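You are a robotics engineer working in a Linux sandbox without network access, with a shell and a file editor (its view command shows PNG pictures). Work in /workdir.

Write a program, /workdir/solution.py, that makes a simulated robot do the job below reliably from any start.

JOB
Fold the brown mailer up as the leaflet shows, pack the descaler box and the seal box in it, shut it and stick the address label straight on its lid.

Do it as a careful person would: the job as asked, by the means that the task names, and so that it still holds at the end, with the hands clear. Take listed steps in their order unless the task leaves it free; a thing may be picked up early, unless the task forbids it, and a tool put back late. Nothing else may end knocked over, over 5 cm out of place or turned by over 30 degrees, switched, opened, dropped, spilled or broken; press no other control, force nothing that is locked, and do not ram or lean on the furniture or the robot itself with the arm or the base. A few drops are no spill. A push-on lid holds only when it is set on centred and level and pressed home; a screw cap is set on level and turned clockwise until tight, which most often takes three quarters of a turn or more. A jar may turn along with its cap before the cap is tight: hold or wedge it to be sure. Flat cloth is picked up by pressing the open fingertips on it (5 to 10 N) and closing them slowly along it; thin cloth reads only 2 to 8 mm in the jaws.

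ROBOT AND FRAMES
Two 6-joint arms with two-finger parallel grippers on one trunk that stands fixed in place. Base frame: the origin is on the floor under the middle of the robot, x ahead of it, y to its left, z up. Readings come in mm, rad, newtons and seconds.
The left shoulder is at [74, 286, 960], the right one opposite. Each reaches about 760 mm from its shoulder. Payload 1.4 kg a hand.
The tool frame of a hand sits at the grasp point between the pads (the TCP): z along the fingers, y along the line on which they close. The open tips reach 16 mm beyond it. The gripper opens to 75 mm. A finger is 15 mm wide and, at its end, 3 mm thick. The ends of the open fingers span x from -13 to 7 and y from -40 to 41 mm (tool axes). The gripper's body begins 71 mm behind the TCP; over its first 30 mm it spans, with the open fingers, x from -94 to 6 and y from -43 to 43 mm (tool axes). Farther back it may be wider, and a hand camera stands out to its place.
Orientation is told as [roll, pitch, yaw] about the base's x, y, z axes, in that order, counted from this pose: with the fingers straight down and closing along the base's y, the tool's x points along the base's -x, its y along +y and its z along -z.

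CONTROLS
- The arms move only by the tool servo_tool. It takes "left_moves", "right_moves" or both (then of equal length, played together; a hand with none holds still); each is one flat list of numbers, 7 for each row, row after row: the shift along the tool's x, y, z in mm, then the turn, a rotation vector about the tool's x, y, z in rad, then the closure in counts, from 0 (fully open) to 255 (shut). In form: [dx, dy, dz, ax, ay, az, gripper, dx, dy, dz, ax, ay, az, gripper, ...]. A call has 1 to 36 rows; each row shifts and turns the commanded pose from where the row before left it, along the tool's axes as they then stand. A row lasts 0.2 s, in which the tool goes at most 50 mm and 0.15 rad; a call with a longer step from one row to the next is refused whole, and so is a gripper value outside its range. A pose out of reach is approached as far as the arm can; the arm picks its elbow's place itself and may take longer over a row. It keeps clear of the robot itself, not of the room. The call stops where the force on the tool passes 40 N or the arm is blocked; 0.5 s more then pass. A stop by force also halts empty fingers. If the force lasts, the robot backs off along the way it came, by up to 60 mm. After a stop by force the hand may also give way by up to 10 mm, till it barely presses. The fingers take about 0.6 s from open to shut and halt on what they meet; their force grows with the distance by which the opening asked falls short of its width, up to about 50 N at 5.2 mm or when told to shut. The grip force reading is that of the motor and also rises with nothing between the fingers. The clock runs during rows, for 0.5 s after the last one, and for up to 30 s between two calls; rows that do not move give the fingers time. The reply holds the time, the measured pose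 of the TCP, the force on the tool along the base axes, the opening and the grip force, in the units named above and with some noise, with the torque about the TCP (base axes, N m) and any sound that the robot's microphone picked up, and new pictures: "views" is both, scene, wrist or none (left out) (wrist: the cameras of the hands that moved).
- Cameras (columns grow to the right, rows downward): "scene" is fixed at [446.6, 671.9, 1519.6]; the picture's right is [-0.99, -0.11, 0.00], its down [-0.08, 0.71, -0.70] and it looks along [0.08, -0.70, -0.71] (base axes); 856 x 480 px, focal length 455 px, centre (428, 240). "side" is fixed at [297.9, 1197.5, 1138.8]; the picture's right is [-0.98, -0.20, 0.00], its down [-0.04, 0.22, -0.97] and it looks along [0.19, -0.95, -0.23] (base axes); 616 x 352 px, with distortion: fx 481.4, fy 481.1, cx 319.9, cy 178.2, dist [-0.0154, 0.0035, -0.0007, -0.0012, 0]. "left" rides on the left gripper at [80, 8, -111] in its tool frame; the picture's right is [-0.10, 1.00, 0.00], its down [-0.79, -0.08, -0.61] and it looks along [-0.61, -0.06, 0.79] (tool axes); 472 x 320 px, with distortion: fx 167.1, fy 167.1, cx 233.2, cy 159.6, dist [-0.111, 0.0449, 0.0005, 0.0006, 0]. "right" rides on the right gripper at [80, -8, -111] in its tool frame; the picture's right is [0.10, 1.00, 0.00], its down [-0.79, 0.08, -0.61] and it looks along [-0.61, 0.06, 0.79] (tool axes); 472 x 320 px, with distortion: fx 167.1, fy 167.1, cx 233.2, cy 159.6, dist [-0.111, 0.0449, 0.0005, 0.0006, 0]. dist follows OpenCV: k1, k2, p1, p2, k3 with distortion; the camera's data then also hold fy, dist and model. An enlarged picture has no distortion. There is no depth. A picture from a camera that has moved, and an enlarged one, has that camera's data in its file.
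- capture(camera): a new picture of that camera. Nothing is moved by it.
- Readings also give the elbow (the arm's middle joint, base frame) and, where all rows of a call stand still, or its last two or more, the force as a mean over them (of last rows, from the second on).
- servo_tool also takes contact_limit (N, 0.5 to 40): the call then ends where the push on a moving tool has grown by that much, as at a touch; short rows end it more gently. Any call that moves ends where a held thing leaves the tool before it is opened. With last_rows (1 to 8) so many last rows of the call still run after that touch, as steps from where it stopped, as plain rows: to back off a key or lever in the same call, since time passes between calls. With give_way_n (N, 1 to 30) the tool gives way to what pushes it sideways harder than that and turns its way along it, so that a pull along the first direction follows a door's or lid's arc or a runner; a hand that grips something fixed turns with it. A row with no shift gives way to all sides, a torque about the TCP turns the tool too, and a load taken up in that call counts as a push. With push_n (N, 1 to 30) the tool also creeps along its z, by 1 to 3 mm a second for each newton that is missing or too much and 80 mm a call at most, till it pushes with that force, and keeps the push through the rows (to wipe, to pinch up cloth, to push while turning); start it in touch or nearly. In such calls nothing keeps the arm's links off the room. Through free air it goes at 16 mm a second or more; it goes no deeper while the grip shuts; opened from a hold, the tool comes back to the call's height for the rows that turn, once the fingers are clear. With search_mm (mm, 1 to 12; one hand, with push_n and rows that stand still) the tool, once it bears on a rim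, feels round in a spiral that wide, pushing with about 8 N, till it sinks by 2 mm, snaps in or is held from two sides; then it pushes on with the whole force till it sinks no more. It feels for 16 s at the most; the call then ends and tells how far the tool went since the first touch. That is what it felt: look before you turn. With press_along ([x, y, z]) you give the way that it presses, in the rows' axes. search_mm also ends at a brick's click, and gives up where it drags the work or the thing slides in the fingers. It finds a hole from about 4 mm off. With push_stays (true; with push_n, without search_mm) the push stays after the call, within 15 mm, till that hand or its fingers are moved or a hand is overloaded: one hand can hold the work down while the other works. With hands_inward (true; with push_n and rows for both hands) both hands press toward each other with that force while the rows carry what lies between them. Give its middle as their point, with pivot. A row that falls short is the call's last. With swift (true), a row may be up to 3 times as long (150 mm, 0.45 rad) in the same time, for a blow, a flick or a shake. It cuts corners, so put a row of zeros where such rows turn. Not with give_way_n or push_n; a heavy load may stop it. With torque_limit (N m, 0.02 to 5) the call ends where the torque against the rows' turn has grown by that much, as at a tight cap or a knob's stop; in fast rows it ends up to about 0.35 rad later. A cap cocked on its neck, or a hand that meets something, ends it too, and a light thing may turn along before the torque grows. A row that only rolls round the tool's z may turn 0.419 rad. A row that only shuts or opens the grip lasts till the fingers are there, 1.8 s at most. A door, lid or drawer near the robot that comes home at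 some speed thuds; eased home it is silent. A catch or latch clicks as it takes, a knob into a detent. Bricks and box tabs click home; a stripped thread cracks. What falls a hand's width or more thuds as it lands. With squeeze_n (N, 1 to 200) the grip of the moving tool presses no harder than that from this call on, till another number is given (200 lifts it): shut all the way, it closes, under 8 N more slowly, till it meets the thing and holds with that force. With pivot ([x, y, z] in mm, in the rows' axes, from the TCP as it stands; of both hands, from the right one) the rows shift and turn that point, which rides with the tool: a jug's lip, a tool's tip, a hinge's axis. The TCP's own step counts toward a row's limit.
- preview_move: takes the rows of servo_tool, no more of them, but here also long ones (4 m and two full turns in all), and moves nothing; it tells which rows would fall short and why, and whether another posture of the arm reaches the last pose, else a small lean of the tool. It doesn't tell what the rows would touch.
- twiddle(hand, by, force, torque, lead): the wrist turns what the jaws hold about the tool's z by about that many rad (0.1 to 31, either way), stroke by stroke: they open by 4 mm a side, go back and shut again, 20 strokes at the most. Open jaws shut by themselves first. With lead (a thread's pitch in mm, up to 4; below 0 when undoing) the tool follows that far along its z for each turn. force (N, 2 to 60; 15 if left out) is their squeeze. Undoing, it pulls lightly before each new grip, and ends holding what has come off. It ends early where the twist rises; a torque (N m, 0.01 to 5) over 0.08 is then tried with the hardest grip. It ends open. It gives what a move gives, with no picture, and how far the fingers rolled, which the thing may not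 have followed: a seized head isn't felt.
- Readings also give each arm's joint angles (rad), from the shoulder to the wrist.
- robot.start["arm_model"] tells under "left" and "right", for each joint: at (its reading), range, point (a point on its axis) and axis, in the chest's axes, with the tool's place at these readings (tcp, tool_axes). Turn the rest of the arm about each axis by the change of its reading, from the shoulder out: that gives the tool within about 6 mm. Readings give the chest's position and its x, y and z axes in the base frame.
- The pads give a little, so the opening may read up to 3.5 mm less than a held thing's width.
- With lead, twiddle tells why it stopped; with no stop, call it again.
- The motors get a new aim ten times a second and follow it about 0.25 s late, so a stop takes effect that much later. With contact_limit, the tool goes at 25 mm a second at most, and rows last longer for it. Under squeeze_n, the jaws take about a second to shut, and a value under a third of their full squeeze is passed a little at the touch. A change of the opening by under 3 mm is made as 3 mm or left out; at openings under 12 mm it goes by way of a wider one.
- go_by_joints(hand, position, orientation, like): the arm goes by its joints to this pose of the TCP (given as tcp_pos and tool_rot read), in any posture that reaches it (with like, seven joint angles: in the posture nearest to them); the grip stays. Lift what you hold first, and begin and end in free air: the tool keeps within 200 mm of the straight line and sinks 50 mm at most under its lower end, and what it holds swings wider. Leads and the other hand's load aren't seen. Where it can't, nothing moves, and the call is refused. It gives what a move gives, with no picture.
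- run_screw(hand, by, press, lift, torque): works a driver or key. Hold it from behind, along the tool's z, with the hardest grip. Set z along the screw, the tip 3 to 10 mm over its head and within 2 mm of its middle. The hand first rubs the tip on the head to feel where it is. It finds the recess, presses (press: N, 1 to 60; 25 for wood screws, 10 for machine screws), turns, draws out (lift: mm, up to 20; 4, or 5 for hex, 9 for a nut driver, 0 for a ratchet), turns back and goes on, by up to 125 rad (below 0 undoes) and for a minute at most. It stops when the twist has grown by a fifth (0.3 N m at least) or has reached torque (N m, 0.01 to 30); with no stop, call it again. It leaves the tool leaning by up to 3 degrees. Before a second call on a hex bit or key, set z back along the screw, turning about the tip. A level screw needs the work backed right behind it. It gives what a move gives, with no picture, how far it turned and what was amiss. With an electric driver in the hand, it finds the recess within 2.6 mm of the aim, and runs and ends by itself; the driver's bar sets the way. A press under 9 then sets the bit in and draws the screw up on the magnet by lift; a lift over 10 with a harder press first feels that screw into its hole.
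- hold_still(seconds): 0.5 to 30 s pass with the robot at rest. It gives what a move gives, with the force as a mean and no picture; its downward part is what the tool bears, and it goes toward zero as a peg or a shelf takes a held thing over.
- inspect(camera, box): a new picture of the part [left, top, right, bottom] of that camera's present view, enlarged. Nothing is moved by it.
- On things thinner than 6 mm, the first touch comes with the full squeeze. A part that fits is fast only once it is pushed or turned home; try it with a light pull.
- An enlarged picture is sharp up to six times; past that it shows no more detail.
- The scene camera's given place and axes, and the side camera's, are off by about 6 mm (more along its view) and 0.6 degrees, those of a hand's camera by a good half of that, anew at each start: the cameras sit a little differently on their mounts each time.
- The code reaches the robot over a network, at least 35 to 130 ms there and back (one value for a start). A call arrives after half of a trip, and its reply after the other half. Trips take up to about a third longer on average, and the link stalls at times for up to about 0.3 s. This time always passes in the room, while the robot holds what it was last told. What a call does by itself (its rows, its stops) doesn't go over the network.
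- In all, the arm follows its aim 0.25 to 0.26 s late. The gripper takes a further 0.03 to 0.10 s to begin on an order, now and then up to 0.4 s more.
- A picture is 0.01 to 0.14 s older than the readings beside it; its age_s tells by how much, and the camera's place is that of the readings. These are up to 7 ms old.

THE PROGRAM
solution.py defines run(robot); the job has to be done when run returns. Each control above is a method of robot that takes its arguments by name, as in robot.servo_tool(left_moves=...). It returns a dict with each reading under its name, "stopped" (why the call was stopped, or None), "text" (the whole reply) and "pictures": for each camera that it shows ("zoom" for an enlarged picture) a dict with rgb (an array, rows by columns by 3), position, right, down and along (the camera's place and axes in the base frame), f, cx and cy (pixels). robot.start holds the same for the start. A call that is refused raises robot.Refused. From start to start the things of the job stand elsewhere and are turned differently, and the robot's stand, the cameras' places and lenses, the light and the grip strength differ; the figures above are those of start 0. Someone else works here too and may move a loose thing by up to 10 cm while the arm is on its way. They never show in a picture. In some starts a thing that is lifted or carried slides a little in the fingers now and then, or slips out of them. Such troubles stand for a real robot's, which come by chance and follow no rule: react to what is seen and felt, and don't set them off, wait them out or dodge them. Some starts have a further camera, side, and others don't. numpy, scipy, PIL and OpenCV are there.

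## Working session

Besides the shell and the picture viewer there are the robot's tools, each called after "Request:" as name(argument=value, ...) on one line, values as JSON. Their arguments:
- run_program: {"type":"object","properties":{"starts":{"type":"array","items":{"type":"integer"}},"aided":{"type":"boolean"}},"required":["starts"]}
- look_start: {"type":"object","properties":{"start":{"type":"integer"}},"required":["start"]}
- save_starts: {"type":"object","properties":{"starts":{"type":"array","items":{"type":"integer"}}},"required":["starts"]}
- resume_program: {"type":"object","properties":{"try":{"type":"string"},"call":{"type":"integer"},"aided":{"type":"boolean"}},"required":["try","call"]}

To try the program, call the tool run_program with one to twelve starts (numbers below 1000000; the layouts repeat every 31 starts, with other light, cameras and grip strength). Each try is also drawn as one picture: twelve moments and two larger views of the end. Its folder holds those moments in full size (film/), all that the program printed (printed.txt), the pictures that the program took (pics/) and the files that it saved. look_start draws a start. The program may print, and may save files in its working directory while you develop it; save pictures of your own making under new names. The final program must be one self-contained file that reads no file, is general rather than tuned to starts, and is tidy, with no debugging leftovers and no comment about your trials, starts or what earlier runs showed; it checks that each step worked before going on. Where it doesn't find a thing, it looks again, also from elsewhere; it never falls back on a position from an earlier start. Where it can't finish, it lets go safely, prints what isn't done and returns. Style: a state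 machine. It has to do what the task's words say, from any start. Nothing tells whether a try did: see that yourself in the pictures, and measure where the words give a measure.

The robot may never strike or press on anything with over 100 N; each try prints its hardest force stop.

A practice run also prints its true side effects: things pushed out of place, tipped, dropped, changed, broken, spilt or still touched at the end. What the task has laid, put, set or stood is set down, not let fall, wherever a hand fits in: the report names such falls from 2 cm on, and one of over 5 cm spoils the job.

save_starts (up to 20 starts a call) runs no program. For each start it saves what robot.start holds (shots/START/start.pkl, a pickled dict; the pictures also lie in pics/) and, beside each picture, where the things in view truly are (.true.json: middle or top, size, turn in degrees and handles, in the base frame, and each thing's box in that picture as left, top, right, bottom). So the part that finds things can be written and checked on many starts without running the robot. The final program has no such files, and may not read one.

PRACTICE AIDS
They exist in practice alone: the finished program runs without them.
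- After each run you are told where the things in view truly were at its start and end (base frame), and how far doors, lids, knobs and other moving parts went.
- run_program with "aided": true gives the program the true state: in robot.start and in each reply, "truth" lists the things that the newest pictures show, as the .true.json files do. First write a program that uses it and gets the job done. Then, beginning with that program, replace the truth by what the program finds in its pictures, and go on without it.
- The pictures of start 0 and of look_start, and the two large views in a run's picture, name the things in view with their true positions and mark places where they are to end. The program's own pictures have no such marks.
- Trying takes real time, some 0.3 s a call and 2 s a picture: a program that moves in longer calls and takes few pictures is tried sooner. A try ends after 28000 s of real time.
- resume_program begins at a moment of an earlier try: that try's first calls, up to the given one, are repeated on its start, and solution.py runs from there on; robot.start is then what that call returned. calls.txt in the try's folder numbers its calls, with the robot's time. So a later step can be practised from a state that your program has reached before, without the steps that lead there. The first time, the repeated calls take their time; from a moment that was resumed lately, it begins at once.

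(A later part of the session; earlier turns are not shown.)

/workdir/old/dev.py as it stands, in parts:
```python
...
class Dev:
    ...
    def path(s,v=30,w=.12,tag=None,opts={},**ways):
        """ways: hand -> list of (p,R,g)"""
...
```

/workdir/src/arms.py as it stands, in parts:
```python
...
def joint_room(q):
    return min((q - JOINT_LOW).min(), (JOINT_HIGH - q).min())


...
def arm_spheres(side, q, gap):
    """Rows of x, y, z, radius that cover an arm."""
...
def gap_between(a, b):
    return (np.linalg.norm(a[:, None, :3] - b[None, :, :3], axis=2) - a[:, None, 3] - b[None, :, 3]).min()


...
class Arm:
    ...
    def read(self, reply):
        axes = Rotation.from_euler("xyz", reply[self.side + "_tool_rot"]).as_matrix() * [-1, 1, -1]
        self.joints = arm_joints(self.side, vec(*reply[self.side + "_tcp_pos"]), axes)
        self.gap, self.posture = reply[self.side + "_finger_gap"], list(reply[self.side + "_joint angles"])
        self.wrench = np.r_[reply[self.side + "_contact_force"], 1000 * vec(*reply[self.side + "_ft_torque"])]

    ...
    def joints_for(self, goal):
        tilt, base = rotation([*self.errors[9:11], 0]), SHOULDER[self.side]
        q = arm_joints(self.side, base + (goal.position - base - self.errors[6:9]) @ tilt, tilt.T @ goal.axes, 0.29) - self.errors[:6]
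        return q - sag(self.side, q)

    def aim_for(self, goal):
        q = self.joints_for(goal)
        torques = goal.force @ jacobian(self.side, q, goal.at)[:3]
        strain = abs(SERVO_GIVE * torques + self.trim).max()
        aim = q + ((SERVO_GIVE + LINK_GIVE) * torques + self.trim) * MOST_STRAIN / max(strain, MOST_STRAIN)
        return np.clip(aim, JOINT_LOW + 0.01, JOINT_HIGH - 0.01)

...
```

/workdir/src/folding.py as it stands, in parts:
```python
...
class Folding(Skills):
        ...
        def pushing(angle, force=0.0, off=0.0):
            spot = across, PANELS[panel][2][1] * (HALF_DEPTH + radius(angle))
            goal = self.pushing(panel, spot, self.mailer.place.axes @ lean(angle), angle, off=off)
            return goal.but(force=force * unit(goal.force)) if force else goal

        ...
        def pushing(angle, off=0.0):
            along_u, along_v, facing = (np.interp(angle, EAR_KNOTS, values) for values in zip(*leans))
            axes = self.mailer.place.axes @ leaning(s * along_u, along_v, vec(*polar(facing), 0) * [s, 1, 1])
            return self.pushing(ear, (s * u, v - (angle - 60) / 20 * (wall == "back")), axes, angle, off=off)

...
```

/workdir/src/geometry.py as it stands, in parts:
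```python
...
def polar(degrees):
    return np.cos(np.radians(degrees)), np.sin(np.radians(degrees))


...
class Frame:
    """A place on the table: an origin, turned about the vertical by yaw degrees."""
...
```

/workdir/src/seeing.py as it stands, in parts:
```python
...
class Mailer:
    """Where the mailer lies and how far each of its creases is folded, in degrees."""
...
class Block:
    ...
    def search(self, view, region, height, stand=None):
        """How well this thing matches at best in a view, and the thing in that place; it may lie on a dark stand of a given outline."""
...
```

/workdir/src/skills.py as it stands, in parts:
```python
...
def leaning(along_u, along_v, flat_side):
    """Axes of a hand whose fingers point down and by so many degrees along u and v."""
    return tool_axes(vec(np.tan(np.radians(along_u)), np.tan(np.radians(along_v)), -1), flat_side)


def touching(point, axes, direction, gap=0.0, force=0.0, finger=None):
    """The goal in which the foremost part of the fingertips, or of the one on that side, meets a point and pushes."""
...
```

```bash
cd /workdir && cat > /tmp/lift.py <<'E'
import glob,re,sys
for f in sorted(g for p in sys.argv[1:] for g in glob.glob(f'/workdir/runs/{p}*/log.txt')):
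    L=open(f).read().split('\n');cur=None
    g=lambda l,k:(re.search(r' '+k+r'[=?](-?\d+)',l) or [0,'0'])[1]
    for l in L:
        m=re.match(r'#\d+ lifted .*\| (\d+),(\d+),(\d+) y(-?\d+)(?: t(\d+))?',l)
        if m: cur=[f.split('/')[3].replace('start',''),f'z{m[3]} t{m[5]} B{g(l,"B")}']
        m=re.match(r'#\d+ under \|r e(\S+)',l)
        if m and cur: cur.append('u'+m[1])
        m=re.match(r'#\d+ pinned .*\| (\d+),(\d+),(\d+) y(-?\d+)',l)
        if m and cur: cur.append(f'{m[1]},{m[2]} y{m[4]} F{g(l,"F")}:')
        m=re.match(r'#\d+ lift (\S+) (\S+) (\S+) .* o(\d+)',l)
        if m and cur: cur.append(f'{g(l,"F")}({m[3]},o{m[4]})')
        if 'blocked' in l and cur: cur.append('BLK')
        if cur and ('MARK' in l or 'again' in l): print(' '.join(cur)[:230]);cur=None
E
python3 /tmp/lift.py 122 132; sed -n '/def strain/,/def /p' src/arms.py; grep -n "MOST_LIFT" src/*.py; sed -n '/def aim_for/,/def /p' src/arms.py
```

```text
122_123 z767 t9 B97 u6,-7,1 405,313 y8 F5: 11(4.7,o36) 11(5.5,o41) 12(5.9,o39) 14(6.5,o38) 21(6.4,o33) 35(5.6,o27) 45(5.4,o31) 54(5.2,o33) 60(5.2,o38) 68(5.3,o29) 76(5.2,o22) 81(5.4,o21) 86(5.7,o20)
122_126 z769 t10 B95 u0,-1,2 399,306 y7 F8: 14(4.6,o35) 17(4.8,o36) 24(4.8,o35) 33(4.7,o33) 41(4.7,o36) 47(4.8,o38) 53(5.0,o35) 60(5.1,o39) 66(5.3,o39) 70(5.6,o36) 75(5.9,o32) 81(6.0,o29) 88(6.1,o22) 93(6.4,o19)
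122_127 z766 t10 B90 u5,-3,1 404,306 y7 F10: 14(4.6,o35) 19(4.8,o35) 26(4.7,o33) 35(4.7,o33) BLK 37(5.1,o40) 44(5.0,o36) 49(5.1,o36) 51(5.7,o40) 55(6.0,o37) 63(6.1,o37) 69(6.2,o38) 76(6.3,o28) 79(6.7,o23) 82(7.0,o22) 86(7.4,o19) 9
122_128 z767 t10 B95 u4,-4,3 406,301 y9 F11: 14(4.5,o39) 15(5.2,o42) 18(5.6,o39) 21(6.0,o39) 29(5.9,o34) 40(5.5,o32) 48(5.5,o36) 53(5.7,o37) 62(5.8,o36) 66(6.1,o39) 74(6.1,o34) 82(6.0,o24) 91(6.0,o17) 93(6.5,o18)
122_129 z768 t10 B89 u7,-3,2 404,309 y7 F7: 14(4.6,o35) 16(5.1,o39) 22(5.1,o34) 26(5.4,o35) 36(5.1,o30) 44(5.0,o33) 52(4.9,o34) 53(5.4,o41) 56(5.8,o39) 62(5.9,o37) 69(6.0,o39) 78(6.0,o34) 85(6.1,o24) 91(6.4,o18)
122_130 z766 t10 B94 u5,-4,1 390,306 y9 F10: 13(4.6,o38) 17(4.8,o36) 23(4.9,o35) 28(5.1,o37) 34(5.2,o36) 43(5.0,o32) 50(5.1,o36) 54(5.3,o38) 58(5.6,o39) 63(5.9,o39) 68(6.1,o33) 75(6.3,o27) 81(6.3,o21) 84(6.7,o20) 87(7.2,o21)
122_131 z768 t10 B92 u-2,-1,0 382,312 y10 F10: 20(4.3,o29) 26(4.3,o34) 35(4.2,o32) 41(4.4,o37) 45(4.6,o37) 49(5.0,o37) 53(5.4,o38) 58(5.6,o35) 68(5.5,o36) 77(5.5,o33) 85(5.5,o22) 90(5.7,o19) 94(6.1,o19) 98(6.4,o20)
122_132 z767 t10 B91 u1,-2,1 403,305 y9 F11: 15(4.5,o35) 19(4.8,o36) 28(4.6,o33) 35(4.6,o32) 42(4.6,o33) 50(4.7,o37) 52(5.1,o38) 56(5.5,o39) 62(5.8,o38) 65(6.1,o40) 69(6.5,o40) 74(6.7,o36) 81(6.8,o31) 87(7.0,o24) 93(7.2,o19)
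122_133 z763 t9 B92 u1,-3,1 414,303 y12 F9: 16(4.4,o33) 18(4.9,o39) 26(4.7,o31) 34(4.7,o33) 41(4.7,o34) 48(4.7,o34) 53(4.9,o37) 58(5.1,o39) 66(5.1,o34) 73(5.2,o24) 79(5.4,o22) 88(5.3,o17)
122_134 z769 t10 B95 u3,-3,1 400,313 y7 F9: 13(4.8,o38) 19(4.9,o36) 24(4.9,o35) 33(4.8,o34) 40(4.8,o35) 47(4.9,o36) 53(5.0,o36) 60(5.2,o38) 66(5.3,o37) 72(5.4,o27) 78(5.6,o22) 84(5.7,o17) 86(6.2,o18) 87(6.8,o21) 91(7.1,o22)
122_135 z766 t10 B92 u6,-4,2 405,299 y7 F10: 15(4.4,o35) 19(4.7,o38) 27(4.7,o33) 33(4.6,o32) 39(4.7,o34) 48(4.6,o33) 53(4.8,o37) 57(5.1,o40) 62(5.4,o38) 69(5.5,o34) 75(5.6,o27) 84(5.5,o21) 85(6.0,o21) 87(6.6,o24)
122_154 z767 t10 B97 u6,-8,1 403,310 y7 F6: 12(4.6,o34) 15(5.1,o39) 18(5.3,o35) 26(5.3,o34) 36(5.1,o31) 44(5.0,o34) 52(4.9,o32) 56(5.2,o41) 60(5.6,o39) 64(5.9,o38) 68(6.3,o34) 73(6.5,o31) 80(6.5,o26) 89(6.4,o16)
132_126 z768 t10 B96 u4,-5,2 398,303 y8 F8: 14(4.5,o34) 17(4.9,o36) 23(5.0,o36) 31(5.0,o35) 40(4.8,o32) 48(4.8,o36) 52(5.0,o37) 55(5.3,o38) 61(5.7,o40) 65(6.0,o39) 70(6.3,o39) 75(6.5,o36) 82(6.6,o31) 91(6.5,o22)
132_136 z766 t10 B91 u7,-10,1 416,309 y11 F4: 11(4.5,o33) 12(5.2,o41) 12(5.9,o38) 13(6.4,o38) 15(6.9,o38) 27(6.2,o28) 40(5.5,o28) 51(5.2,o33) 59(5.0,o34) 67(5.0,o22) 70(5.3,o21) 77(5.3,o19)
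132_137 z766 t9 B94 u6,-5,1 392,301 y8 F12: 14(4.6,o38) 17(5.1,o39) 20(5.5,o39) 26(5.5,o35) 36(5.2,o32) 44(5.3,o37) 50(5.3,o35) 53(5.7,o39) 57(6.0,o37) 65(6.1,o37) 70(6.4,o38) 75(6.6,o35) 81(6.7,o30) 89(6.8,o22) 91(7.3,o21)
132_138 z765 t9 B96 u4,-3,1 382,299 y9 F12: 16(4.5,o37) 22(4.6,o37) 28(4.7,o35) 36(4.7,o34) 43(4.7,o36) 46(5.1,o40) 51(5.3,o36) 55(5.7,o37) 61(5.8,o37) 66(6.1,o39) 72(6.2,o35) 79(6.4,o28) 87(6.3,o21) 93(6.5,o16)
132_139 z766 t9 B96 u3,-1,2 403,305 y8 F10: 14(4.6,o38) 19(4.7,o35) 26(4.8,o35) 32(4.7,o34) 39(4.8,o36) 44(5.1,o36) 51(5.1,o33) 55(5.3,o38) 63(5.3,o36) 70(5.3,o27) 79(5.2,o19) 80(5.7,o22) 80(6.4,o27) 81(7.0,o33) 86(7.3,o38)
132_140 z767 t10 B91 u6,-4,2 400,302 y10 F9: 16(4.4,o35) 21(4.5,o35) 29(4.5,o34) 37(4.4,o33) 44(4.4,o34) 51(4.5,o35) 53(4.9,o39) 58(5.1,o39) 63(5.4,o39) 70(5.4,o31) 79(5.4,o23) 86(5.5,o19) 92(5.7,o16)
132_141 z769 t10 B94 u2,-0,0 403,307 y8 F9: 15(4.5,o34) 21(4.6,o35) 30(4.4,o33) 39(4.3,o35) 44(4.4,o35) 51(4.5,o35) 53(4.9,o40) 58(5.2,o39) 64(5.3,o37) 70(5.5,o34) 77(5.6,o28) 84(5.7,o22) 87(6.2,o22) 89(6.6,o24)
132_142 z761 t7 B93 u7,-7,1 399,325 y9 F0: 0(3.0,o4) 0(3.0,o8) 0(3.0,o3)
132_142 z770 t10 B82 u6,-3,2 404,315 y4 F10: 14(4.8,o35) 20(4.8,o34) 26(4.8,o33) 35(4.6,o30) BLK BLK BLK BLK
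132_143 z765 t9 B96 u4,-4,1 394,303 y8 F12: 15(4.6,o38) 20(4.9,o35) 25(4.9,o35) 33(4.8,o33) 41(4.8,o35) 49(4.8,o35) 55(5.0,o35) 57(5.4,o42) 60(5.8,o40) 65(6.1,o38) 68(6.5,o40) 72(6.8,o39) 78(7.1,o37) 84(7.2,o33) 93(7.1,o21)
132_144 z767 t9 B92 u1,-2,-0 413,307 y10 F7: 15(4.5,o34) 19(4.8,o38) 25(4.9,o34) 32(4.8,o33) 42(4.6,o32) 50(4.6,o35) 52(4.9,o38) 55(5.1,o39) 60(5.4,o40) 66(5.5,o37) 73(5.5,o30) 82(5.4,o22) 86(5.8,o20)
132_145 z766 t10 B93 u5,-4,2 396,314 y7 F8: 14(4.5,o37) 16(5.0,o41) 22(5.0,o34) 29(5.0,o36) 38(4.9,o34) 46(4.8,o33) 53(4.9,o36) 57(5.2,o39) 61(5.6,o40) 66(5.8,o38) 70(6.1,o32) 75(6.3,o30) 84(6.3,o23) 86(6.8,o21) 89(7.2,o22)
132_146 z767 t9 B94 u6,-6,1 382,318 y10 F4: 9(4.8,o35) 12(5.3,o38) 14(5.7,o37) 17(6.1,o36) 24(6.0,o33) 37(5.2,o27) 47(5.0,o33) 52(5.1,o40) 55(5.5,o40) 59(5.9,o40) 65(5.9,o36) 71(6.1,o32) 75(6.4,o30) 81(6.6,o28)
    def strain(self, goal):
        """How far the aim for a goal lies from where the hand is."""
        return np.linalg.norm(arm_points(self.side, self.aim_for(goal))[0] - arm_points(self.side, self.joints)[0])

    def goal_at(self, joints, **rest):
src/arms.py:13:MOST_LIFT = 42.0  # mm; so does a lightly loaded hand that ends much farther than this from its aim
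src/folding.py:197:            goal = min(strokes, key=lambda goal: max(arm.strain(goal), MOST_LIFT))
    def aim_for(self, goal):
        q = self.joints_for(goal)
        torques = goal.force @ jacobian(self.side, q, goal.at)[:3]
        strain = abs(SERVO_GIVE * torques + self.trim).max()
        aim = q + ((SERVO_GIVE + LINK_GIVE) * torques + self.trim) * MOST_STRAIN / max(strain, MOST_STRAIN)
        return np.clip(aim, JOINT_LOW + 0.01, JOINT_HIGH - 0.01)

    def keep_force(self):
```

View /workdir/runs/132_start142/film.png

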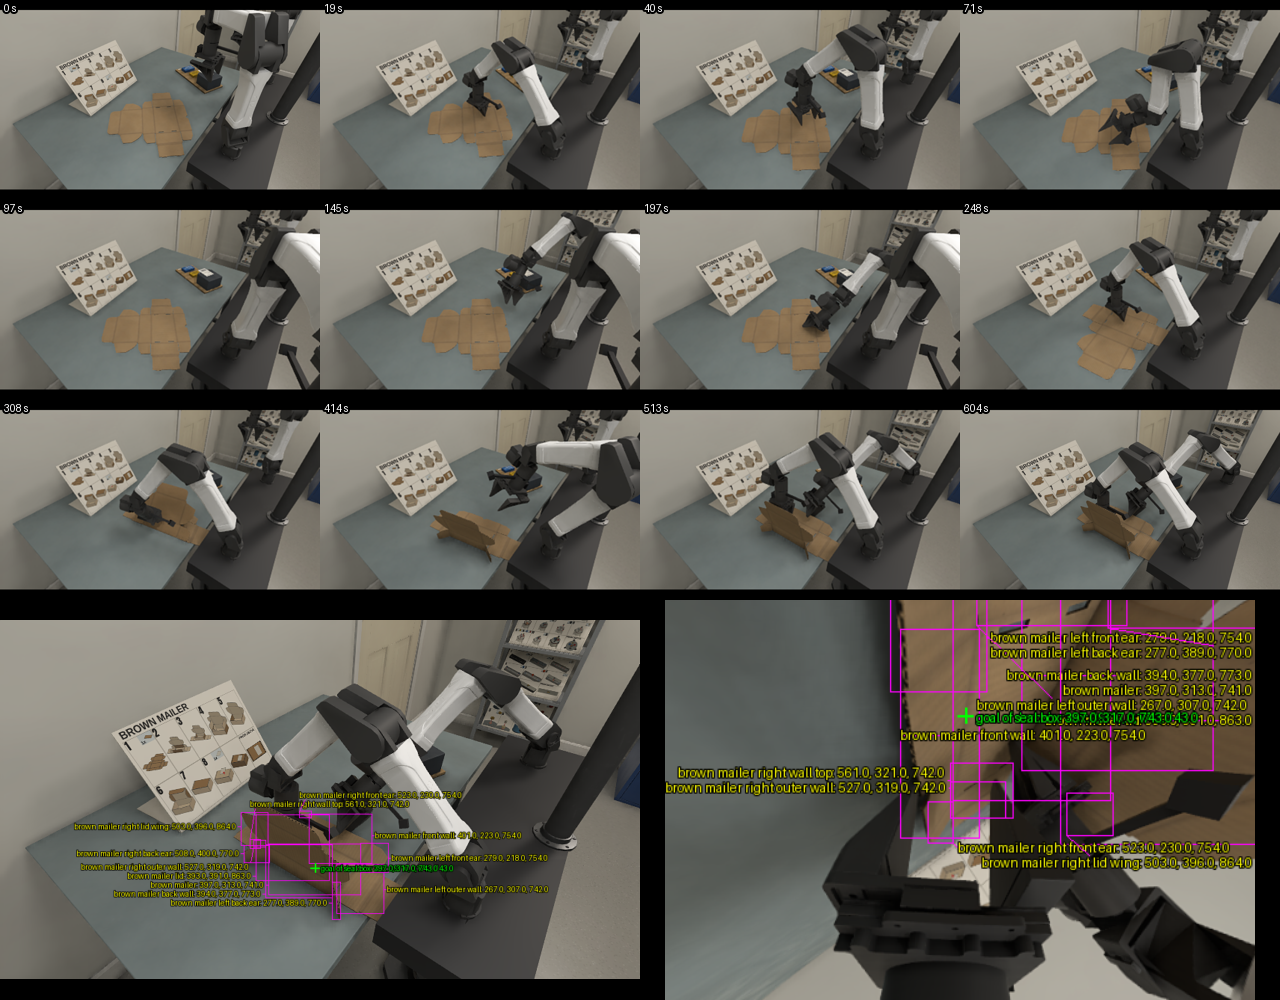

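```bash
cd /workdir && sed -n 1,100p src/arms.py | grep -v '^$' | head -110; sed -n 255,345p src/arms.py
```

```text
from geometry import *
# ---------------------------------------------------------------- the arms
SHOULDER = {"left": vec(60, 300, 960), "right": vec(60, -300, 960)}
UPPER_ARM, FOREARM, WRIST, HAND, HAND_OFFSET, ELBOW_BEND = 264.0, 252.3, 74.0, 166.5, 43.3, 0.2402
JOINT_LOW = vec(-2.583, -1.536, 0.49, -1.536, 0.035, -2.059)
JOINT_HIGH = vec(2.583, 2.059, 3.054, 1.536, 3.107, 2.059)
SERVO_GIVE = 1e-3 / vec(80, 80, 80, 10, 10, 10)  # rad per N mm, seen in the readings
LINK_GIVE = 1e-3 * np.radians([0.05, 0.03, 0.02, 0.55, 0.8, 0.6])  # rad per N mm, not seen in them
JOINT_PLAY = np.radians([0.12, 0.03, 0, 0, 0.03, 0.05])
MOST_STRAIN = 0.15  # rad; a joint that stays much farther than this behind its aim counts as blocked
MOST_LIFT = 42.0  # mm; so does a lightly loaded hand that ends much farther than this from its aim
BLOCKED = 4.5  # N, more than the joints' friction explains
OPEN = 75.0
TIP = vec(0, 0, 16)
def arm_points(side, q):
    """Tool position and axes, and the shoulder, elbow and two wrist points, at these joint angles."""
    out = vec(np.cos(q[0]), np.sin(q[0]), 0)
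    across = vec(-out[1], out[0], 0)
    def link(angle):
        return np.sin(angle) * out + np.cos(angle) * Z
    pitch = q[1] + q[2] + q[3]
    shoulder = SHOULDER[side] + 20 * out
    elbow = shoulder + UPPER_ARM * link(q[1])
    wrist = elbow + FOREARM * link(q[1] + q[2] - ELBOW_BEND)
    knuckle = wrist + WRIST * link(pitch)
    z = link(pitch) * np.sin(q[4]) - across * np.cos(q[4])
    y0 = link(pitch) * np.cos(q[4]) + across * np.sin(q[4])
    x0 = link(pitch + np.pi / 2)
    x, y = x0 * np.cos(q[5]) + y0 * np.sin(q[5]), y0 * np.cos(q[5]) - x0 * np.sin(q[5])
    return knuckle + HAND * z + HAND_OFFSET * x, np.array([x, y, z]).T, (shoulder, elbow, wrist, knuckle)
def arm_joints(side, position, axes, straightest=0.0):
    """Joint angles that put the tool there; for a pose too far away the elbow is as straight as is allowed."""
    x, z = axes[:, 0], axes[:, 2]
    knuckle = position - HAND * z - HAND_OFFSET * x - SHOULDER[side]
    heading = np.arctan2(knuckle[1], knuckle[0])
    out = vec(np.cos(heading), np.sin(heading), 0)
    across = vec(-out[1], out[0], 0)
    pitch = np.arctan2(z @ out, z[2]) % (2 * np.pi)
    swing = np.arccos(np.clip(-z @ across, -1, 1))
    r, h = knuckle @ out - 20 - WRIST * np.sin(pitch), knuckle[2] - WRIST * np.cos(pitch)
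    elbow = np.arccos(np.clip((r * r + h * h - UPPER_ARM**2 - FOREARM**2) / (2 * UPPER_ARM * FOREARM), -1, np.cos(straightest)))
    lift = np.arctan2(r, h) - np.arctan2(FOREARM * np.sin(elbow), UPPER_ARM + FOREARM * np.cos(elbow))
    x0 = np.cos(pitch) * out - np.sin(pitch) * Z
    y0 = (np.sin(pitch) * out + np.cos(pitch) * Z) * np.cos(swing) + across * np.sin(swing)
    return vec(heading, lift, elbow + ELBOW_BEND, pitch - lift - elbow - ELBOW_BEND, swing, np.arctan2(x @ y0, x @ x0))
def joint_room(q):
    return min((q - JOINT_LOW).min(), (JOINT_HIGH - q).min())
def jacobian(side, q, at):
    """Motion (shift over turn) of a point of the tool for each joint."""
    position, axes, (shoulder, elbow, wrist, knuckle) = arm_points(side, q)
    across = vec(-np.sin(q[0]), np.cos(q[0]), 0)
    spin = np.array([Z, across, across, across, np.cross(knuckle - wrist, across) / WRIST, axes[:, 2]])
    levers = position + axes @ at - np.array([SHOULDER[side], shoulder, elbow, wrist, knuckle, knuckle])
    return np.vstack([np.cross(spin, levers).T, spin.T])
def sag(side, q):
    """How far the hand's weight bends the wrist."""
    return LINK_GIVE * vec(0, 0, 0, 1, 1, 0) * jacobian(side, q, vec(-30, 0, -120))[2] * -8.8
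def arm_spheres(side, q, gap):
    """Rows of x, y, z, radius that cover an arm."""
    position, axes, (shoulder, elbow, wrist, knuckle) = arm_points(side, q)
    back = np.cross(knuckle - wrist, vec(-np.sin(q[0]), np.cos(q[0]), 0)) / WRIST
    rods = [(shoulder, elbow, 42, 7), (elbow, wrist, 40, 8), (wrist, knuckle, 34, 3),
            (knuckle + 25 * back, knuckle + 60 * back, 32, 2), (wrist + 25 * back, wrist + 55 * back, 28, 2)]
    hand = [((-43, 0, -180), (-43, 0, -100), 30, 4), ((0, 0, -118), (70, 0, -118), 12, 4), ((87, 0, -118),) * 2 + (22, 1)]
    hand += [((-82, y, -78), (-8, y, -78), 17, 4) for y in (-28, 0, 28)]
    for s in (-1, 1):
        y = s * gap / 2
        hand += [((-88, y + s * 13, -58), (-6, y + s * 13, -58), 15, 5), ((-50, y + s * 9, -40), (-4, y + s * 9, -36), 12, 3),
                 ((-22, y + s * 6, -16), (-2, y + s * 6, -16), 10, 2), ((-6, y + s * 3, -2), (0, y + s, 10), 8, 2)]
    rods += [(position + axes @ a, position + axes @ b, r, n) for a, b, r, n in hand]
    return np.vstack([np.c_[np.linspace(a, b, n), np.full(n, r)] for a, b, r, n in rods])
def gap_between(a, b):
    return (np.linalg.norm(a[:, None, :3] - b[None, :, :3], axis=2) - a[:, None, 3] - b[None, :, 3]).min()
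def gap_to_trunk(spheres):
    s = spheres[5:]
    return (np.hypot(np.maximum(s[:, 0] - 178, 0), np.maximum(abs(s[:, 2] - 850) - 50, 0)) - s[:, 3]).min()
class Goal:
    """Where a point of the tool is to be, how the tool is turned, its opening, and the force it exerts there."""
        """Commands the pose that an arm is in, so that its aim is known exactly again; if that is refused, the aim is estimated."""
        arm = self[side]
        arm.resync()
        joints, (position, axes, _) = arm.joints, arm_points(side, arm.joints)
        try:
            reply = self.robot.go_by_joints(hand=side, position=position.tolist(), like=arm.posture,
                                            orientation=Rotation.from_matrix(axes * [-1, 1, -1]).as_euler("xyz").tolist())
            arm.aim, arm.adrift = joints, bool(self.take(reply)["stopped"])
        except self.robot.Refused:
            arm.adrift = True

    def move(self, speed=150.0, turn=35.0, dwell=0, options=None, **paths):
        """Each hand named goes straight from goal to goal; speed in mm and turn in degrees a second."""
        paths = {side: path if isinstance(path, list) else [path] for side, path in paths.items()}
        steps = {side: [] for side in paths}
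        last = {side: self[side].goal for side in paths}
        for k in range(max(map(len, paths.values()))):
            goals = {side: path[min(k, len(path) - 1)] for side, path in paths.items()}
            seconds = 0.01
            for side, goal in goals.items():
                a, b = (arm_points(side, self[side].aim_for(g)) for g in (last[side], goal))
                seconds = max(seconds, np.linalg.norm(a[0] - b[0]) / speed,
                              np.degrees(np.linalg.norm(rotation_vector(a[1].T @ b[1]))) / turn)
            count = int(np.ceil(seconds / 0.2))
            for side, goal in goals.items():
                steps[side] += [last[side].toward(goal, (i + 1) / count) for i in range(count)]
            last = goals
        self.play({side: goals + goals[-1:] * dwell for side, goals in steps.items()}, options or {})

    def rows_for(self, steps):
        """The rows that take the hands through their goals: for each hand, the row itself and the aim and goal at its end."""
        rows, aims = [], {side: self[side].aim for side in steps}
        for index, goals in enumerate(dict(zip(steps, row)) for row in zip(*steps.values())):
            targets, legs = {side: self[side].aim_for(goal) for side, goal in goals.items()}, {}
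            for side in steps:
                if not self[side].reaches(goals[side]):
                    raise Trouble(f"the {side} hand cannot reach {goals[side].point.round()}")
                (p0, r0, _), (p1, r1, _) = arm_points(side, aims[side]), arm_points(side, targets[side])
                legs[side] = (p1 - p0) @ r0, rotation_vector(r0.T @ r1)
            count = int(max(max(np.linalg.norm(shift) / 49, np.linalg.norm(turn) / 0.148) for shift, turn in legs.values())) + 1
            for i in range(count):
                rows.append({side: ([*(shift @ rotation(turn * i / count) / count), *(turn / count),
                                     round(255 * (1 - np.clip(goals[side].gap / OPEN, 0, 1)))],
                                    aims[side] + (targets[side] - aims[side]) * (i + 1) / count, goals[side])
                             for side, (shift, turn) in legs.items()} | {"step": index, "whole": i == count - 1})
            aims = targets
        return rows

    def play(self, steps, options, retries=1):
        """Sends the rows. Where a call is cut short, the hands take up their aims again and go on from there, once."""
        rows = self.rows_for(steps)
        while rows:
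            size = max(i for i, row in enumerate(rows[:36]) if row["whole"]) + 1
            batch, rows = rows[:size], rows[size:]
            moves = {side + "_moves": [float(v) for row in batch for v in row[side][0]] for side in steps}
            reply = self.take(self.robot.servo_tool(views="none", **moves, **options))
            for side in steps:
                _, self[side].aim, self[side].goal = batch[-1][side]
            cut = reply["stopped"] or next((reply[key] for key in reply if "out of reach" in key), None)
            if cut:
                idle = {side: (arm.goal, arm.trim) for side, arm in self.arms.items() if side not in steps and reply["stopped"]}
                for side in [*steps, *idle]:
                    self.anchor(side)
                for side, (goal, self[side].trim) in idle.items():
                    self.bear_down(side, goal)
                near = all(np.linalg.norm(self[side].point(goals[-1].at) - goals[-1].point) < 12 for side, goals in steps.items())
                lost = [side for side in steps if "left the tool" in cut and side in cut.split(":")[0] and self[side].holding]
                for side in lost:
                    self[side].unload()
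                if lost or not (retries or near):
                    raise Trouble(f"a move was cut short: {cut}")
                if retries:
                    row = re.search(r"row (\d+)", cut)
                    step = batch[min(int(row[1]), size) - 1 if row else -1]["step"]
                    self.play({side: goals[step:] for side, goals in steps.items()}, options, retries - 1)
                return

    def settle(self, side, pressed=(), within=0.7, tries=4):
        """Corrects the aim until the hand is at its goal, other than along the directions it presses."""
        arm = self[side]
        for _ in range(tries):
            miss, trim = arm.miss(pressed), arm.trim
            if np.linalg.norm(miss[:3]) < within and np.linalg.norm(miss[3:]) < 0.02:
                break
            arm.correct(pressed)
            self.move(dwell=1, **{side: arm.goal})
            if (arm.push() - arm.goal.force) @ unit(miss[:3]) > BLOCKED:
                arm.trim = trim
                self.move(**{side: arm.goal})
                break
```

```bash
cd /workdir && sed -n 268,282p runs/132_start142/calls.txt | cut -c1-900
```

```text
268 492.4 s servo_tool
269 494.2 s servo_tool
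270 496.0 s servo_tool
271 497.8 s servo_tool
272 500.3 s servo_tool
273 501.1 s go_by_joints
274 501.8 s go_by_joints
275 503.0 s servo_tool
276 504.5 s servo_tool
277 505.3 s go_by_joints
278 506.0 s go_by_joints
279 507.3 s servo_tool
280 507.3 s inspect
281 508.5 s servo_tool
282 509.9 s servo_tool
```

```bash
cd /workdir && cat > /tmp/l.py <<'E'
import sys;sys.path.insert(0,'src')
from dev import *
import mock
E
cat mock.py | head -40; sed -n 100,200p src/arms.py | grep -v '^$'; sed -n '/def pushing/,/def /p' src/skills.py
```

```text
"""dry run: python3 mock.py START ; ideal arms, drawn pictures; reports clearances"""
import sys,glob,json,pickle,runpy,os; sys.path.insert(0,'/workdir/src')
import dev
from dev import *
class Mock:
    dry=True
    class Refused(Exception): pass
    def __init__(s,n):
        s.start=pickle.load(open(f'/workdir/shots/{n}/start.pkl','rb'));s.r=dict(s.start);s.k=0
        s.c={h:[*arm_points(h,Arm(h,s.r).joints)[:2],0] for h in SIGN};s.job=None
    def set(s,arms):
        s.c={h:[*arm_points(h,a.aim)[:2],255*(1-a.goal.gap/75)] for h,a in arms.items()}
    def out(s):
        for h,c in s.c.items():
            p,R=c[:2]
            if s.job and h in s.loaded: p,R,_=arm_points(h,s.loaded[h])
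            s.r[h+'_tcp_pos']=list(p);s.r[h+'_tool_rot']=list(Rotation.from_matrix(R*[-1,1,-1]).as_euler('xyz'));s.r[h+'_finger_gap']=75*(1-c[2]/255)
        return dict(s.r,stopped=None,text='')
    loaded={}
    def __getattr__(s,n): return lambda **k:s.out()
def play(self,steps,options):
    """ideal motion, with checks"""
    w={};job=JOB[0];job.spy.n+=1;self.heard+='click, click'
    for goals in (dict(zip(steps,row)) for row in zip(*steps.values())):
        for h,g in goals.items():
            a=self[h];a.goal=g;a.trim=np.zeros(6);a.aim=a.aim_for(g);a.joints=a.joints_for(g);a.gap=max(g.gap,49 if len(a.load) and a.holding else 2.3)
            for q in(a.aim,a.joints):
                if joint_room(q)<.1: w[h+' reach']=min(w.get(h+' reach',(9,)),(round(joint_room(q),2),str(np.degrees(q).round())))
            if min(a.aim[4],np.pi-a.aim[4])<.2: w[h+' singular']=1
        def low(k,v,lim):
            if v<lim: w[k]=min(w.get(k,99),round(v))
        sp={h:arm_spheres(h,self[h].aim,self[h].gap) for h in SIGN};low('arms(aim)',gap_between(*sp.values()),5)
        for h in steps: low(h+' trunk',gap_to_trunk(sp[h]),0)
        sp={h:arm_spheres(h,self[h].joints,self[h].gap) for h in SIGN};low('arms',gap_between(*sp.values()),20)
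        for h in steps:
            g=goals[h];P=hand_points(g.gap)@g.axes.T+g.position;low(h+' table',min(P[:,2].min(),(sp[h][:29,2]-sp[h][:29,3]).min())-TABLE,-.5)
            if getattr(job,'reached','') not in('surveying*','packing','peeling_label','sticking_label') and sp[h][:,1].min()<110 and not any(x.name=='find' for x in traceback.extract_stack()):
                ne=np.vstack([sp[h],job.mailer.spheres()]) if job.mailer and getattr(job,'reached','') not in('fetching','calibrating') else sp[h];ne=ne[(ne[:,1]<110)&(ne[:,2]<900)]
                if len(ne): low(h+' feeder',min(b.gaps(ne).min() for b in FEEDERS),12)
            if job.mailer:
    """Where a point of the tool is to be, how the tool is turned, its opening, and the force it exerts there."""
    def __init__(self, point, axes, gap=0.0, at=TIP, force=(0, 0, 0)):
        self.point, self.axes, self.gap = np.array(point, float), axes, float(gap)
        self.at, self.force = np.array(at, float), np.array(force, float)
    @property
    def position(self):
        return self.point - self.axes @ self.at
    def but(self, **changes):
        return Goal(**{**vars(self), **changes})
    def shifted(self, shift, **changes):
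        return self.but(point=self.point + shift, **changes)
    def held_at(self, at):
        return self.but(point=self.position + self.axes @ at, at=at)
    def turned(self, centre, turn, **changes):
        return self.but(point=centre + turn @ (self.point - centre), axes=turn @ self.axes).but(**changes)
    def carried(self, start, end, **changes):
        """This goal, moved along with a thing from one frame to another."""
        return self.but(point=end(start.local(self.point)), axes=end.axes @ start.axes.T @ self.axes, **changes)
    def toward(self, other, t):
        start = self.held_at(other.at)
        return other.but(point=start.point + t * (other.point - start.point), force=start.force + t * (other.force - start.force),
                         axes=start.axes @ rotation(t * rotation_vector(start.axes.T @ other.axes)))
class Arm:
    """One arm: its readings, its present aim, and how its true pose differs from the read one."""
    holding, adrift, load = False, False, np.zeros((0, 4))
    def __init__(self, side, reply):
        self.side = side
        self.errors = np.zeros(17)  # joint zeros, shift and tilt of the shoulder, shift and turn of the camera
        self.read(reply)
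        self.resync()
    @property
    def loaded(self):
        return self.holding and len(self.load) > 0
    def unload(self):
        self.holding, self.load = False, Arm.load
    def read(self, reply):
        axes = Rotation.from_euler("xyz", reply[self.side + "_tool_rot"]).as_matrix() * [-1, 1, -1]
        self.joints = arm_joints(self.side, vec(*reply[self.side + "_tcp_pos"]), axes)
        self.gap, self.posture = reply[self.side + "_finger_gap"], list(reply[self.side + "_joint angles"])
        self.wrench = np.r_[reply[self.side + "_contact_force"], 1000 * vec(*reply[self.side + "_ft_torque"])]
    def resync(self):
        """Takes the aim from the readings: it lies as far beyond the joints as it must to make the force that is read."""
        force = -self.wrench[:3] * (np.linalg.norm(self.wrench[:3]) > BLOCKED)
        self.aim, self.trim = self.joints + SERVO_GIVE * (force @ jacobian(self.side, self.joints, np.zeros(3))[:3]), np.zeros(6)
        self.goal = Goal(*self.pose(), gap=getattr(self, "goal", self).gap, at=np.zeros(3))
    def bent(self, joints):
        strain = self.aim - joints
        return joints + sag(self.side, joints) - strain * LINK_GIVE / SERVO_GIVE - JOINT_PLAY * np.tanh(strain / 0.003)
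    def pose_at(self, bent, errors):
        position, axes, _ = arm_points(self.side, bent + errors[:6])
        tilt, base = rotation([*errors[9:11], 0]), SHOULDER[self.side]
        return base + errors[6:9] + tilt @ (position - base), tilt @ axes
    def pose(self):
        return self.pose_at(self.bent(self.joints), self.errors)
    def point(self, at=TIP):
        position, axes = self.pose()
        return position + axes @ at
    def joints_for(self, goal):
        tilt, base = rotation([*self.errors[9:11], 0]), SHOULDER[self.side]
        q = arm_joints(self.side, base + (goal.position - base - self.errors[6:9]) @ tilt, tilt.T @ goal.axes, 0.29) - self.errors[:6]
        return q - sag(self.side, q)
    def aim_for(self, goal):
        q = self.joints_for(goal)
        torques = goal.force @ jacobian(self.side, q, goal.at)[:3]
        strain = abs(SERVO_GIVE * torques + self.trim).max()
        aim = q + ((SERVO_GIVE + LINK_GIVE) * torques + self.trim) * MOST_STRAIN / max(strain, MOST_STRAIN)
        return np.clip(aim, JOINT_LOW + 0.01, JOINT_HIGH - 0.01)
    def keep_force(self):
        """Goes on exerting the present goal's force, on top of that of the goals to come."""
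        free = self.goal.but(force=(0, 0, 0))
        self.trim, self.goal = self.trim + self.aim_for(self.goal) - self.aim_for(free), free
    def strain(self, goal):
        """How far the aim for a goal lies from where the hand is."""
        return np.linalg.norm(arm_points(self.side, self.aim_for(goal))[0] - arm_points(self.side, self.joints)[0])
    def goal_at(self, joints, **rest):
        return Goal(*self.pose_at(joints + sag(self.side, joints), self.errors), at=np.zeros(3), **rest)
    def pushing(self, panel, spot, axes, angle, gap=0.0, off=0.0, finger=None):
        """The goal in which the fingertips hold a panel at an angle by a spot on its underside, or stand off from it."""
        _, hinge, outward, _ = PANELS[panel]
        turn, shift = Mailer(self.mailer.place, {**self.mailer.angles, panel: angle}).poses()[panel]
        force = 0.0 if off else CREASE_MOMENT * crease_length(panel) / ((vec(*spot) - hinge) @ outward[:2])
        return touching(turn @ vec(*spot, -off) + shift, axes, turn[:, 2], gap, force, finger)

    def calibration_goals(self, side, count):
```

```bash
cd /workdir && cat > /tmp/l.py <<'E'
import sys,pickle;sys.path.insert(0,'src')
from dev import *
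import dev
def load(run,name):
    n,st,arms,ey=pickle.load(open(glob.glob(f'runs/{run}/cp_{name}.pkl')[0],'rb'));return st,arms
st,arms=load('132_start142','raising_front3')
class S(Folding):
    def __init__(s): pass
for x,y,yaw in((409,307,3.3),(405,302,2.3),(405,300,7),(405,300,10)):
    s=S();s.mailer=Mailer(Frame(x,y,yaw),{});place=s.mailer.place;a=arms['right'];L=arms['left'];a.trim=np.zeros(6);L.trim=np.zeros(6)
    pin=touching(place(28,13,CARD),place.axes@leaning(0,4,-U),-Z,force=18)
    print(x,y,yaw)
    for angle in(30,37,45,52,60,70):
        along_u, along_v, gap, inward = (np.interp(angle, LIFT_KNOTS, values) for values in zip(*LIFT_STROKE))
        g=s.pushing("front", (-24, -HALF_DEPTH - 51), place.axes @ leaning(along_u, along_v, -U), angle, gap, 0, -Z)
        along, up = polar(angle);g=g.but(force=4.7*place.axes @ vec(0, up + inward * along, along - inward * up))
        q=a.joints_for(g);aim=a.aim_for(g)
        print('  ',angle,np.degrees(q).round(),np.degrees(aim).round(),'room %.2f %.2f'%(joint_room(q),joint_room(aim)),'gap %.0f aims %.0f'%(gap_between(arm_spheres('right',q,gap),arm_spheres('left',L.joints_for(pin),0)),gap_between(arm_spheres('right',aim,gap),arm_spheres('left',L.aim_for(pin),0))))
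E
python3 /tmp/l.py; python3 - <<'E'
import pickle,numpy as np
np.set_printoptions(precision=1,suppress=True,linewidth=200)
for r,ns in(('132_start142',range(269,280)),):
    W=pickle.load(open(f'/workdir/runs/{r}/wrench.pkl','rb'))
    for n,h,aim,q,w in W:
        if n in ns and h=='right': print(n,np.degrees(aim),np.degrees(q),w[:3])
E
```

```text
409 307 3.3
   30 [ 51.  53.  89. -20. 109.  65.] [ 52.  51.  88. -26. 111.  66.] room 0.92 0.90 gap 34 aims 34
   37 [ 53.  52.  89. -17. 102.  65.] [ 54.  50.  87. -24. 104.  66.] room 0.92 0.90 gap 30 aims 28
   45 [ 56.  51.  87. -13.  94.  65.] [ 57.  49.  86. -20.  96.  66.] room 0.93 0.91 gap 27 aims 21
   52 [57. 51. 84. -9. 89. 64.] [ 58.  49.  83. -15.  91.  66.] room 0.94 0.92 gap 23 aims 16
   60 [58. 51. 83. -8. 88. 64.] [ 59.  50.  82. -15.  91.  66.] room 0.93 0.91 gap 21 aims 13
   70 [ 54.  52.  90. -23. 101.  68.] [ 55.  51.  89. -28. 103.  69.] room 0.87 0.85 gap 21 aims 15
405 302 2.3
   30 [ 52.  52.  92. -22. 108.  66.] [ 52.  50.  91. -28. 110.  67.] room 0.91 0.88 gap 35 aims 34
   37 [ 54.  50.  92. -19. 101.  66.] [ 54.  48.  90. -26. 103.  67.] room 0.91 0.88 gap 31 aims 28
   45 [ 56.  49.  90. -15.  93.  66.] [ 57.  48.  89. -22.  95.  67.] room 0.91 0.89 gap 27 aims 21
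   52 [ 58.  50.  87. -10.  88.  65.] [ 59.  48.  85. -17.  90.  67.] room 0.92 0.90 gap 23 aims 16
   60 [ 58.  50.  86. -10.  87.  65.] [ 59.  48.  85. -16.  89.  67.] room 0.92 0.89 gap 21 aims 13
   70 [ 54.  50.  93. -25.  99.  69.] [ 56.  50.  92. -29. 101.  70.] room 0.85 0.83 gap 22 aims 16
405 300 7
   30 [ 50.  53.  88. -18. 113.  62.] [ 50.  52.  87. -24. 116.  63.] room 0.98 0.96 gap 34 aims 35
   37 [ 52.  52.  89. -16. 106.  62.] [ 53.  50.  87. -23. 108.  63.] room 0.98 0.96 gap 30 aims 28
   45 [ 54.  50.  88. -13.  98.  61.] [ 55.  49.  87. -20. 100.  63.] room 0.99 0.97 gap 27 aims 21
   52 [56. 50. 86. -9. 93. 61.] [ 57.  49.  84. -16.  95.  62.] room 1.00 0.98 gap 22 aims 16
   60 [56. 50. 85. -9. 92. 61.] [ 57.  49.  83. -15.  95.  62.] room 0.99 0.97 gap 20 aims 13
   70 [ 52.  52.  90. -23. 105.  65.] [ 54.  51.  89. -27. 107.  66.] room 0.92 0.90 gap 21 aims 14
405 300 10
   30 [ 48.  55.  85. -15. 117.  59.] [ 49.  53.  83. -20. 119.  60.] room 0.99 0.96 gap 34 aims 36
   37 [ 51.  53.  86. -14. 109.  59.] [ 51.  51.  85. -20. 112.  60.] room 1.01 0.99 gap 30 aims 29
   45 [ 53.  51.  86. -12. 101.  58.] [ 54.  50.  85. -18. 104.  60.] room 1.01 0.99 gap 26 aims 22
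   52 [55. 51. 84. -9. 96. 58.] [ 56.  50.  83. -15.  99.  59.] room 0.98 0.95 gap 21 aims 16
   60 [55. 51. 83. -8. 95. 58.] [ 56.  50.  82. -14.  98.  60.] room 0.96 0.94 gap 19 aims 13
   70 [ 51.  53.  87. -21. 108.  63.] [ 53.  52.  87. -25. 111.  64.] room 0.96 0.94 gap 21 aims 13
269 [ 49.2  54.8  87.5 -26.5 118.6  65.8] [ 48.6  56.5  88.3 -24.4 117.   65.2] [ 1.7  0.6 -3. ]
270 [ 50.6  53.1  87.8 -24.  114.9  65.8] [ 49.8  54.8  88.7 -22.3 112.9  65. ] [ 2.3  0.2 -3.7]
271 [ 53.1  50.9  88.8 -21.6 107.2  66.1] [ 52.3  52.4  89.  -19.7 105.1  65.2] [ 3.6  1.  -4. ]
272 [ 55.6  51.1  87.8 -11.8  92.7  64.9] [ 55.6  51.1  87.8 -11.8  92.7  64.9] [-0.2 -0.5 -0.5]
273 [ 55.6  51.1  87.8 -11.8  92.7  64.9] [ 55.3  51.2  87.8 -11.6  92.6  65. ] [-0.2 -0.4  1.2]
274 [ 55.6  51.1  87.8 -11.8  92.7  64.9] [ 55.5  51.1  87.9 -11.6  92.6  64.9] [ 0.1 -1.6 -0.3]
275 [ 55.6  51.1  87.8 -11.8  92.7  64.9] [ 55.5  51.2  87.8 -11.3  92.6  64.9] [ 0.1 -0.3 -0.5]
276 [ 55.6  51.1  87.9 -11.1  92.9  64.7] [ 55.6  51.1  87.9 -11.1  92.9  64.7] [-0.4 -0.2  0. ]
277 [ 55.6  51.1  87.9 -11.1  92.9  64.7] [ 55.5  51.2  87.9 -10.8  92.7  64.7] [-0.5  0.7 -0.2]
278 [ 55.6  51.1  87.9 -11.1  92.9  64.7] [ 55.6  51.2  87.8 -10.8  92.7  64.8] [-0.1  0.7 -0.5]
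```

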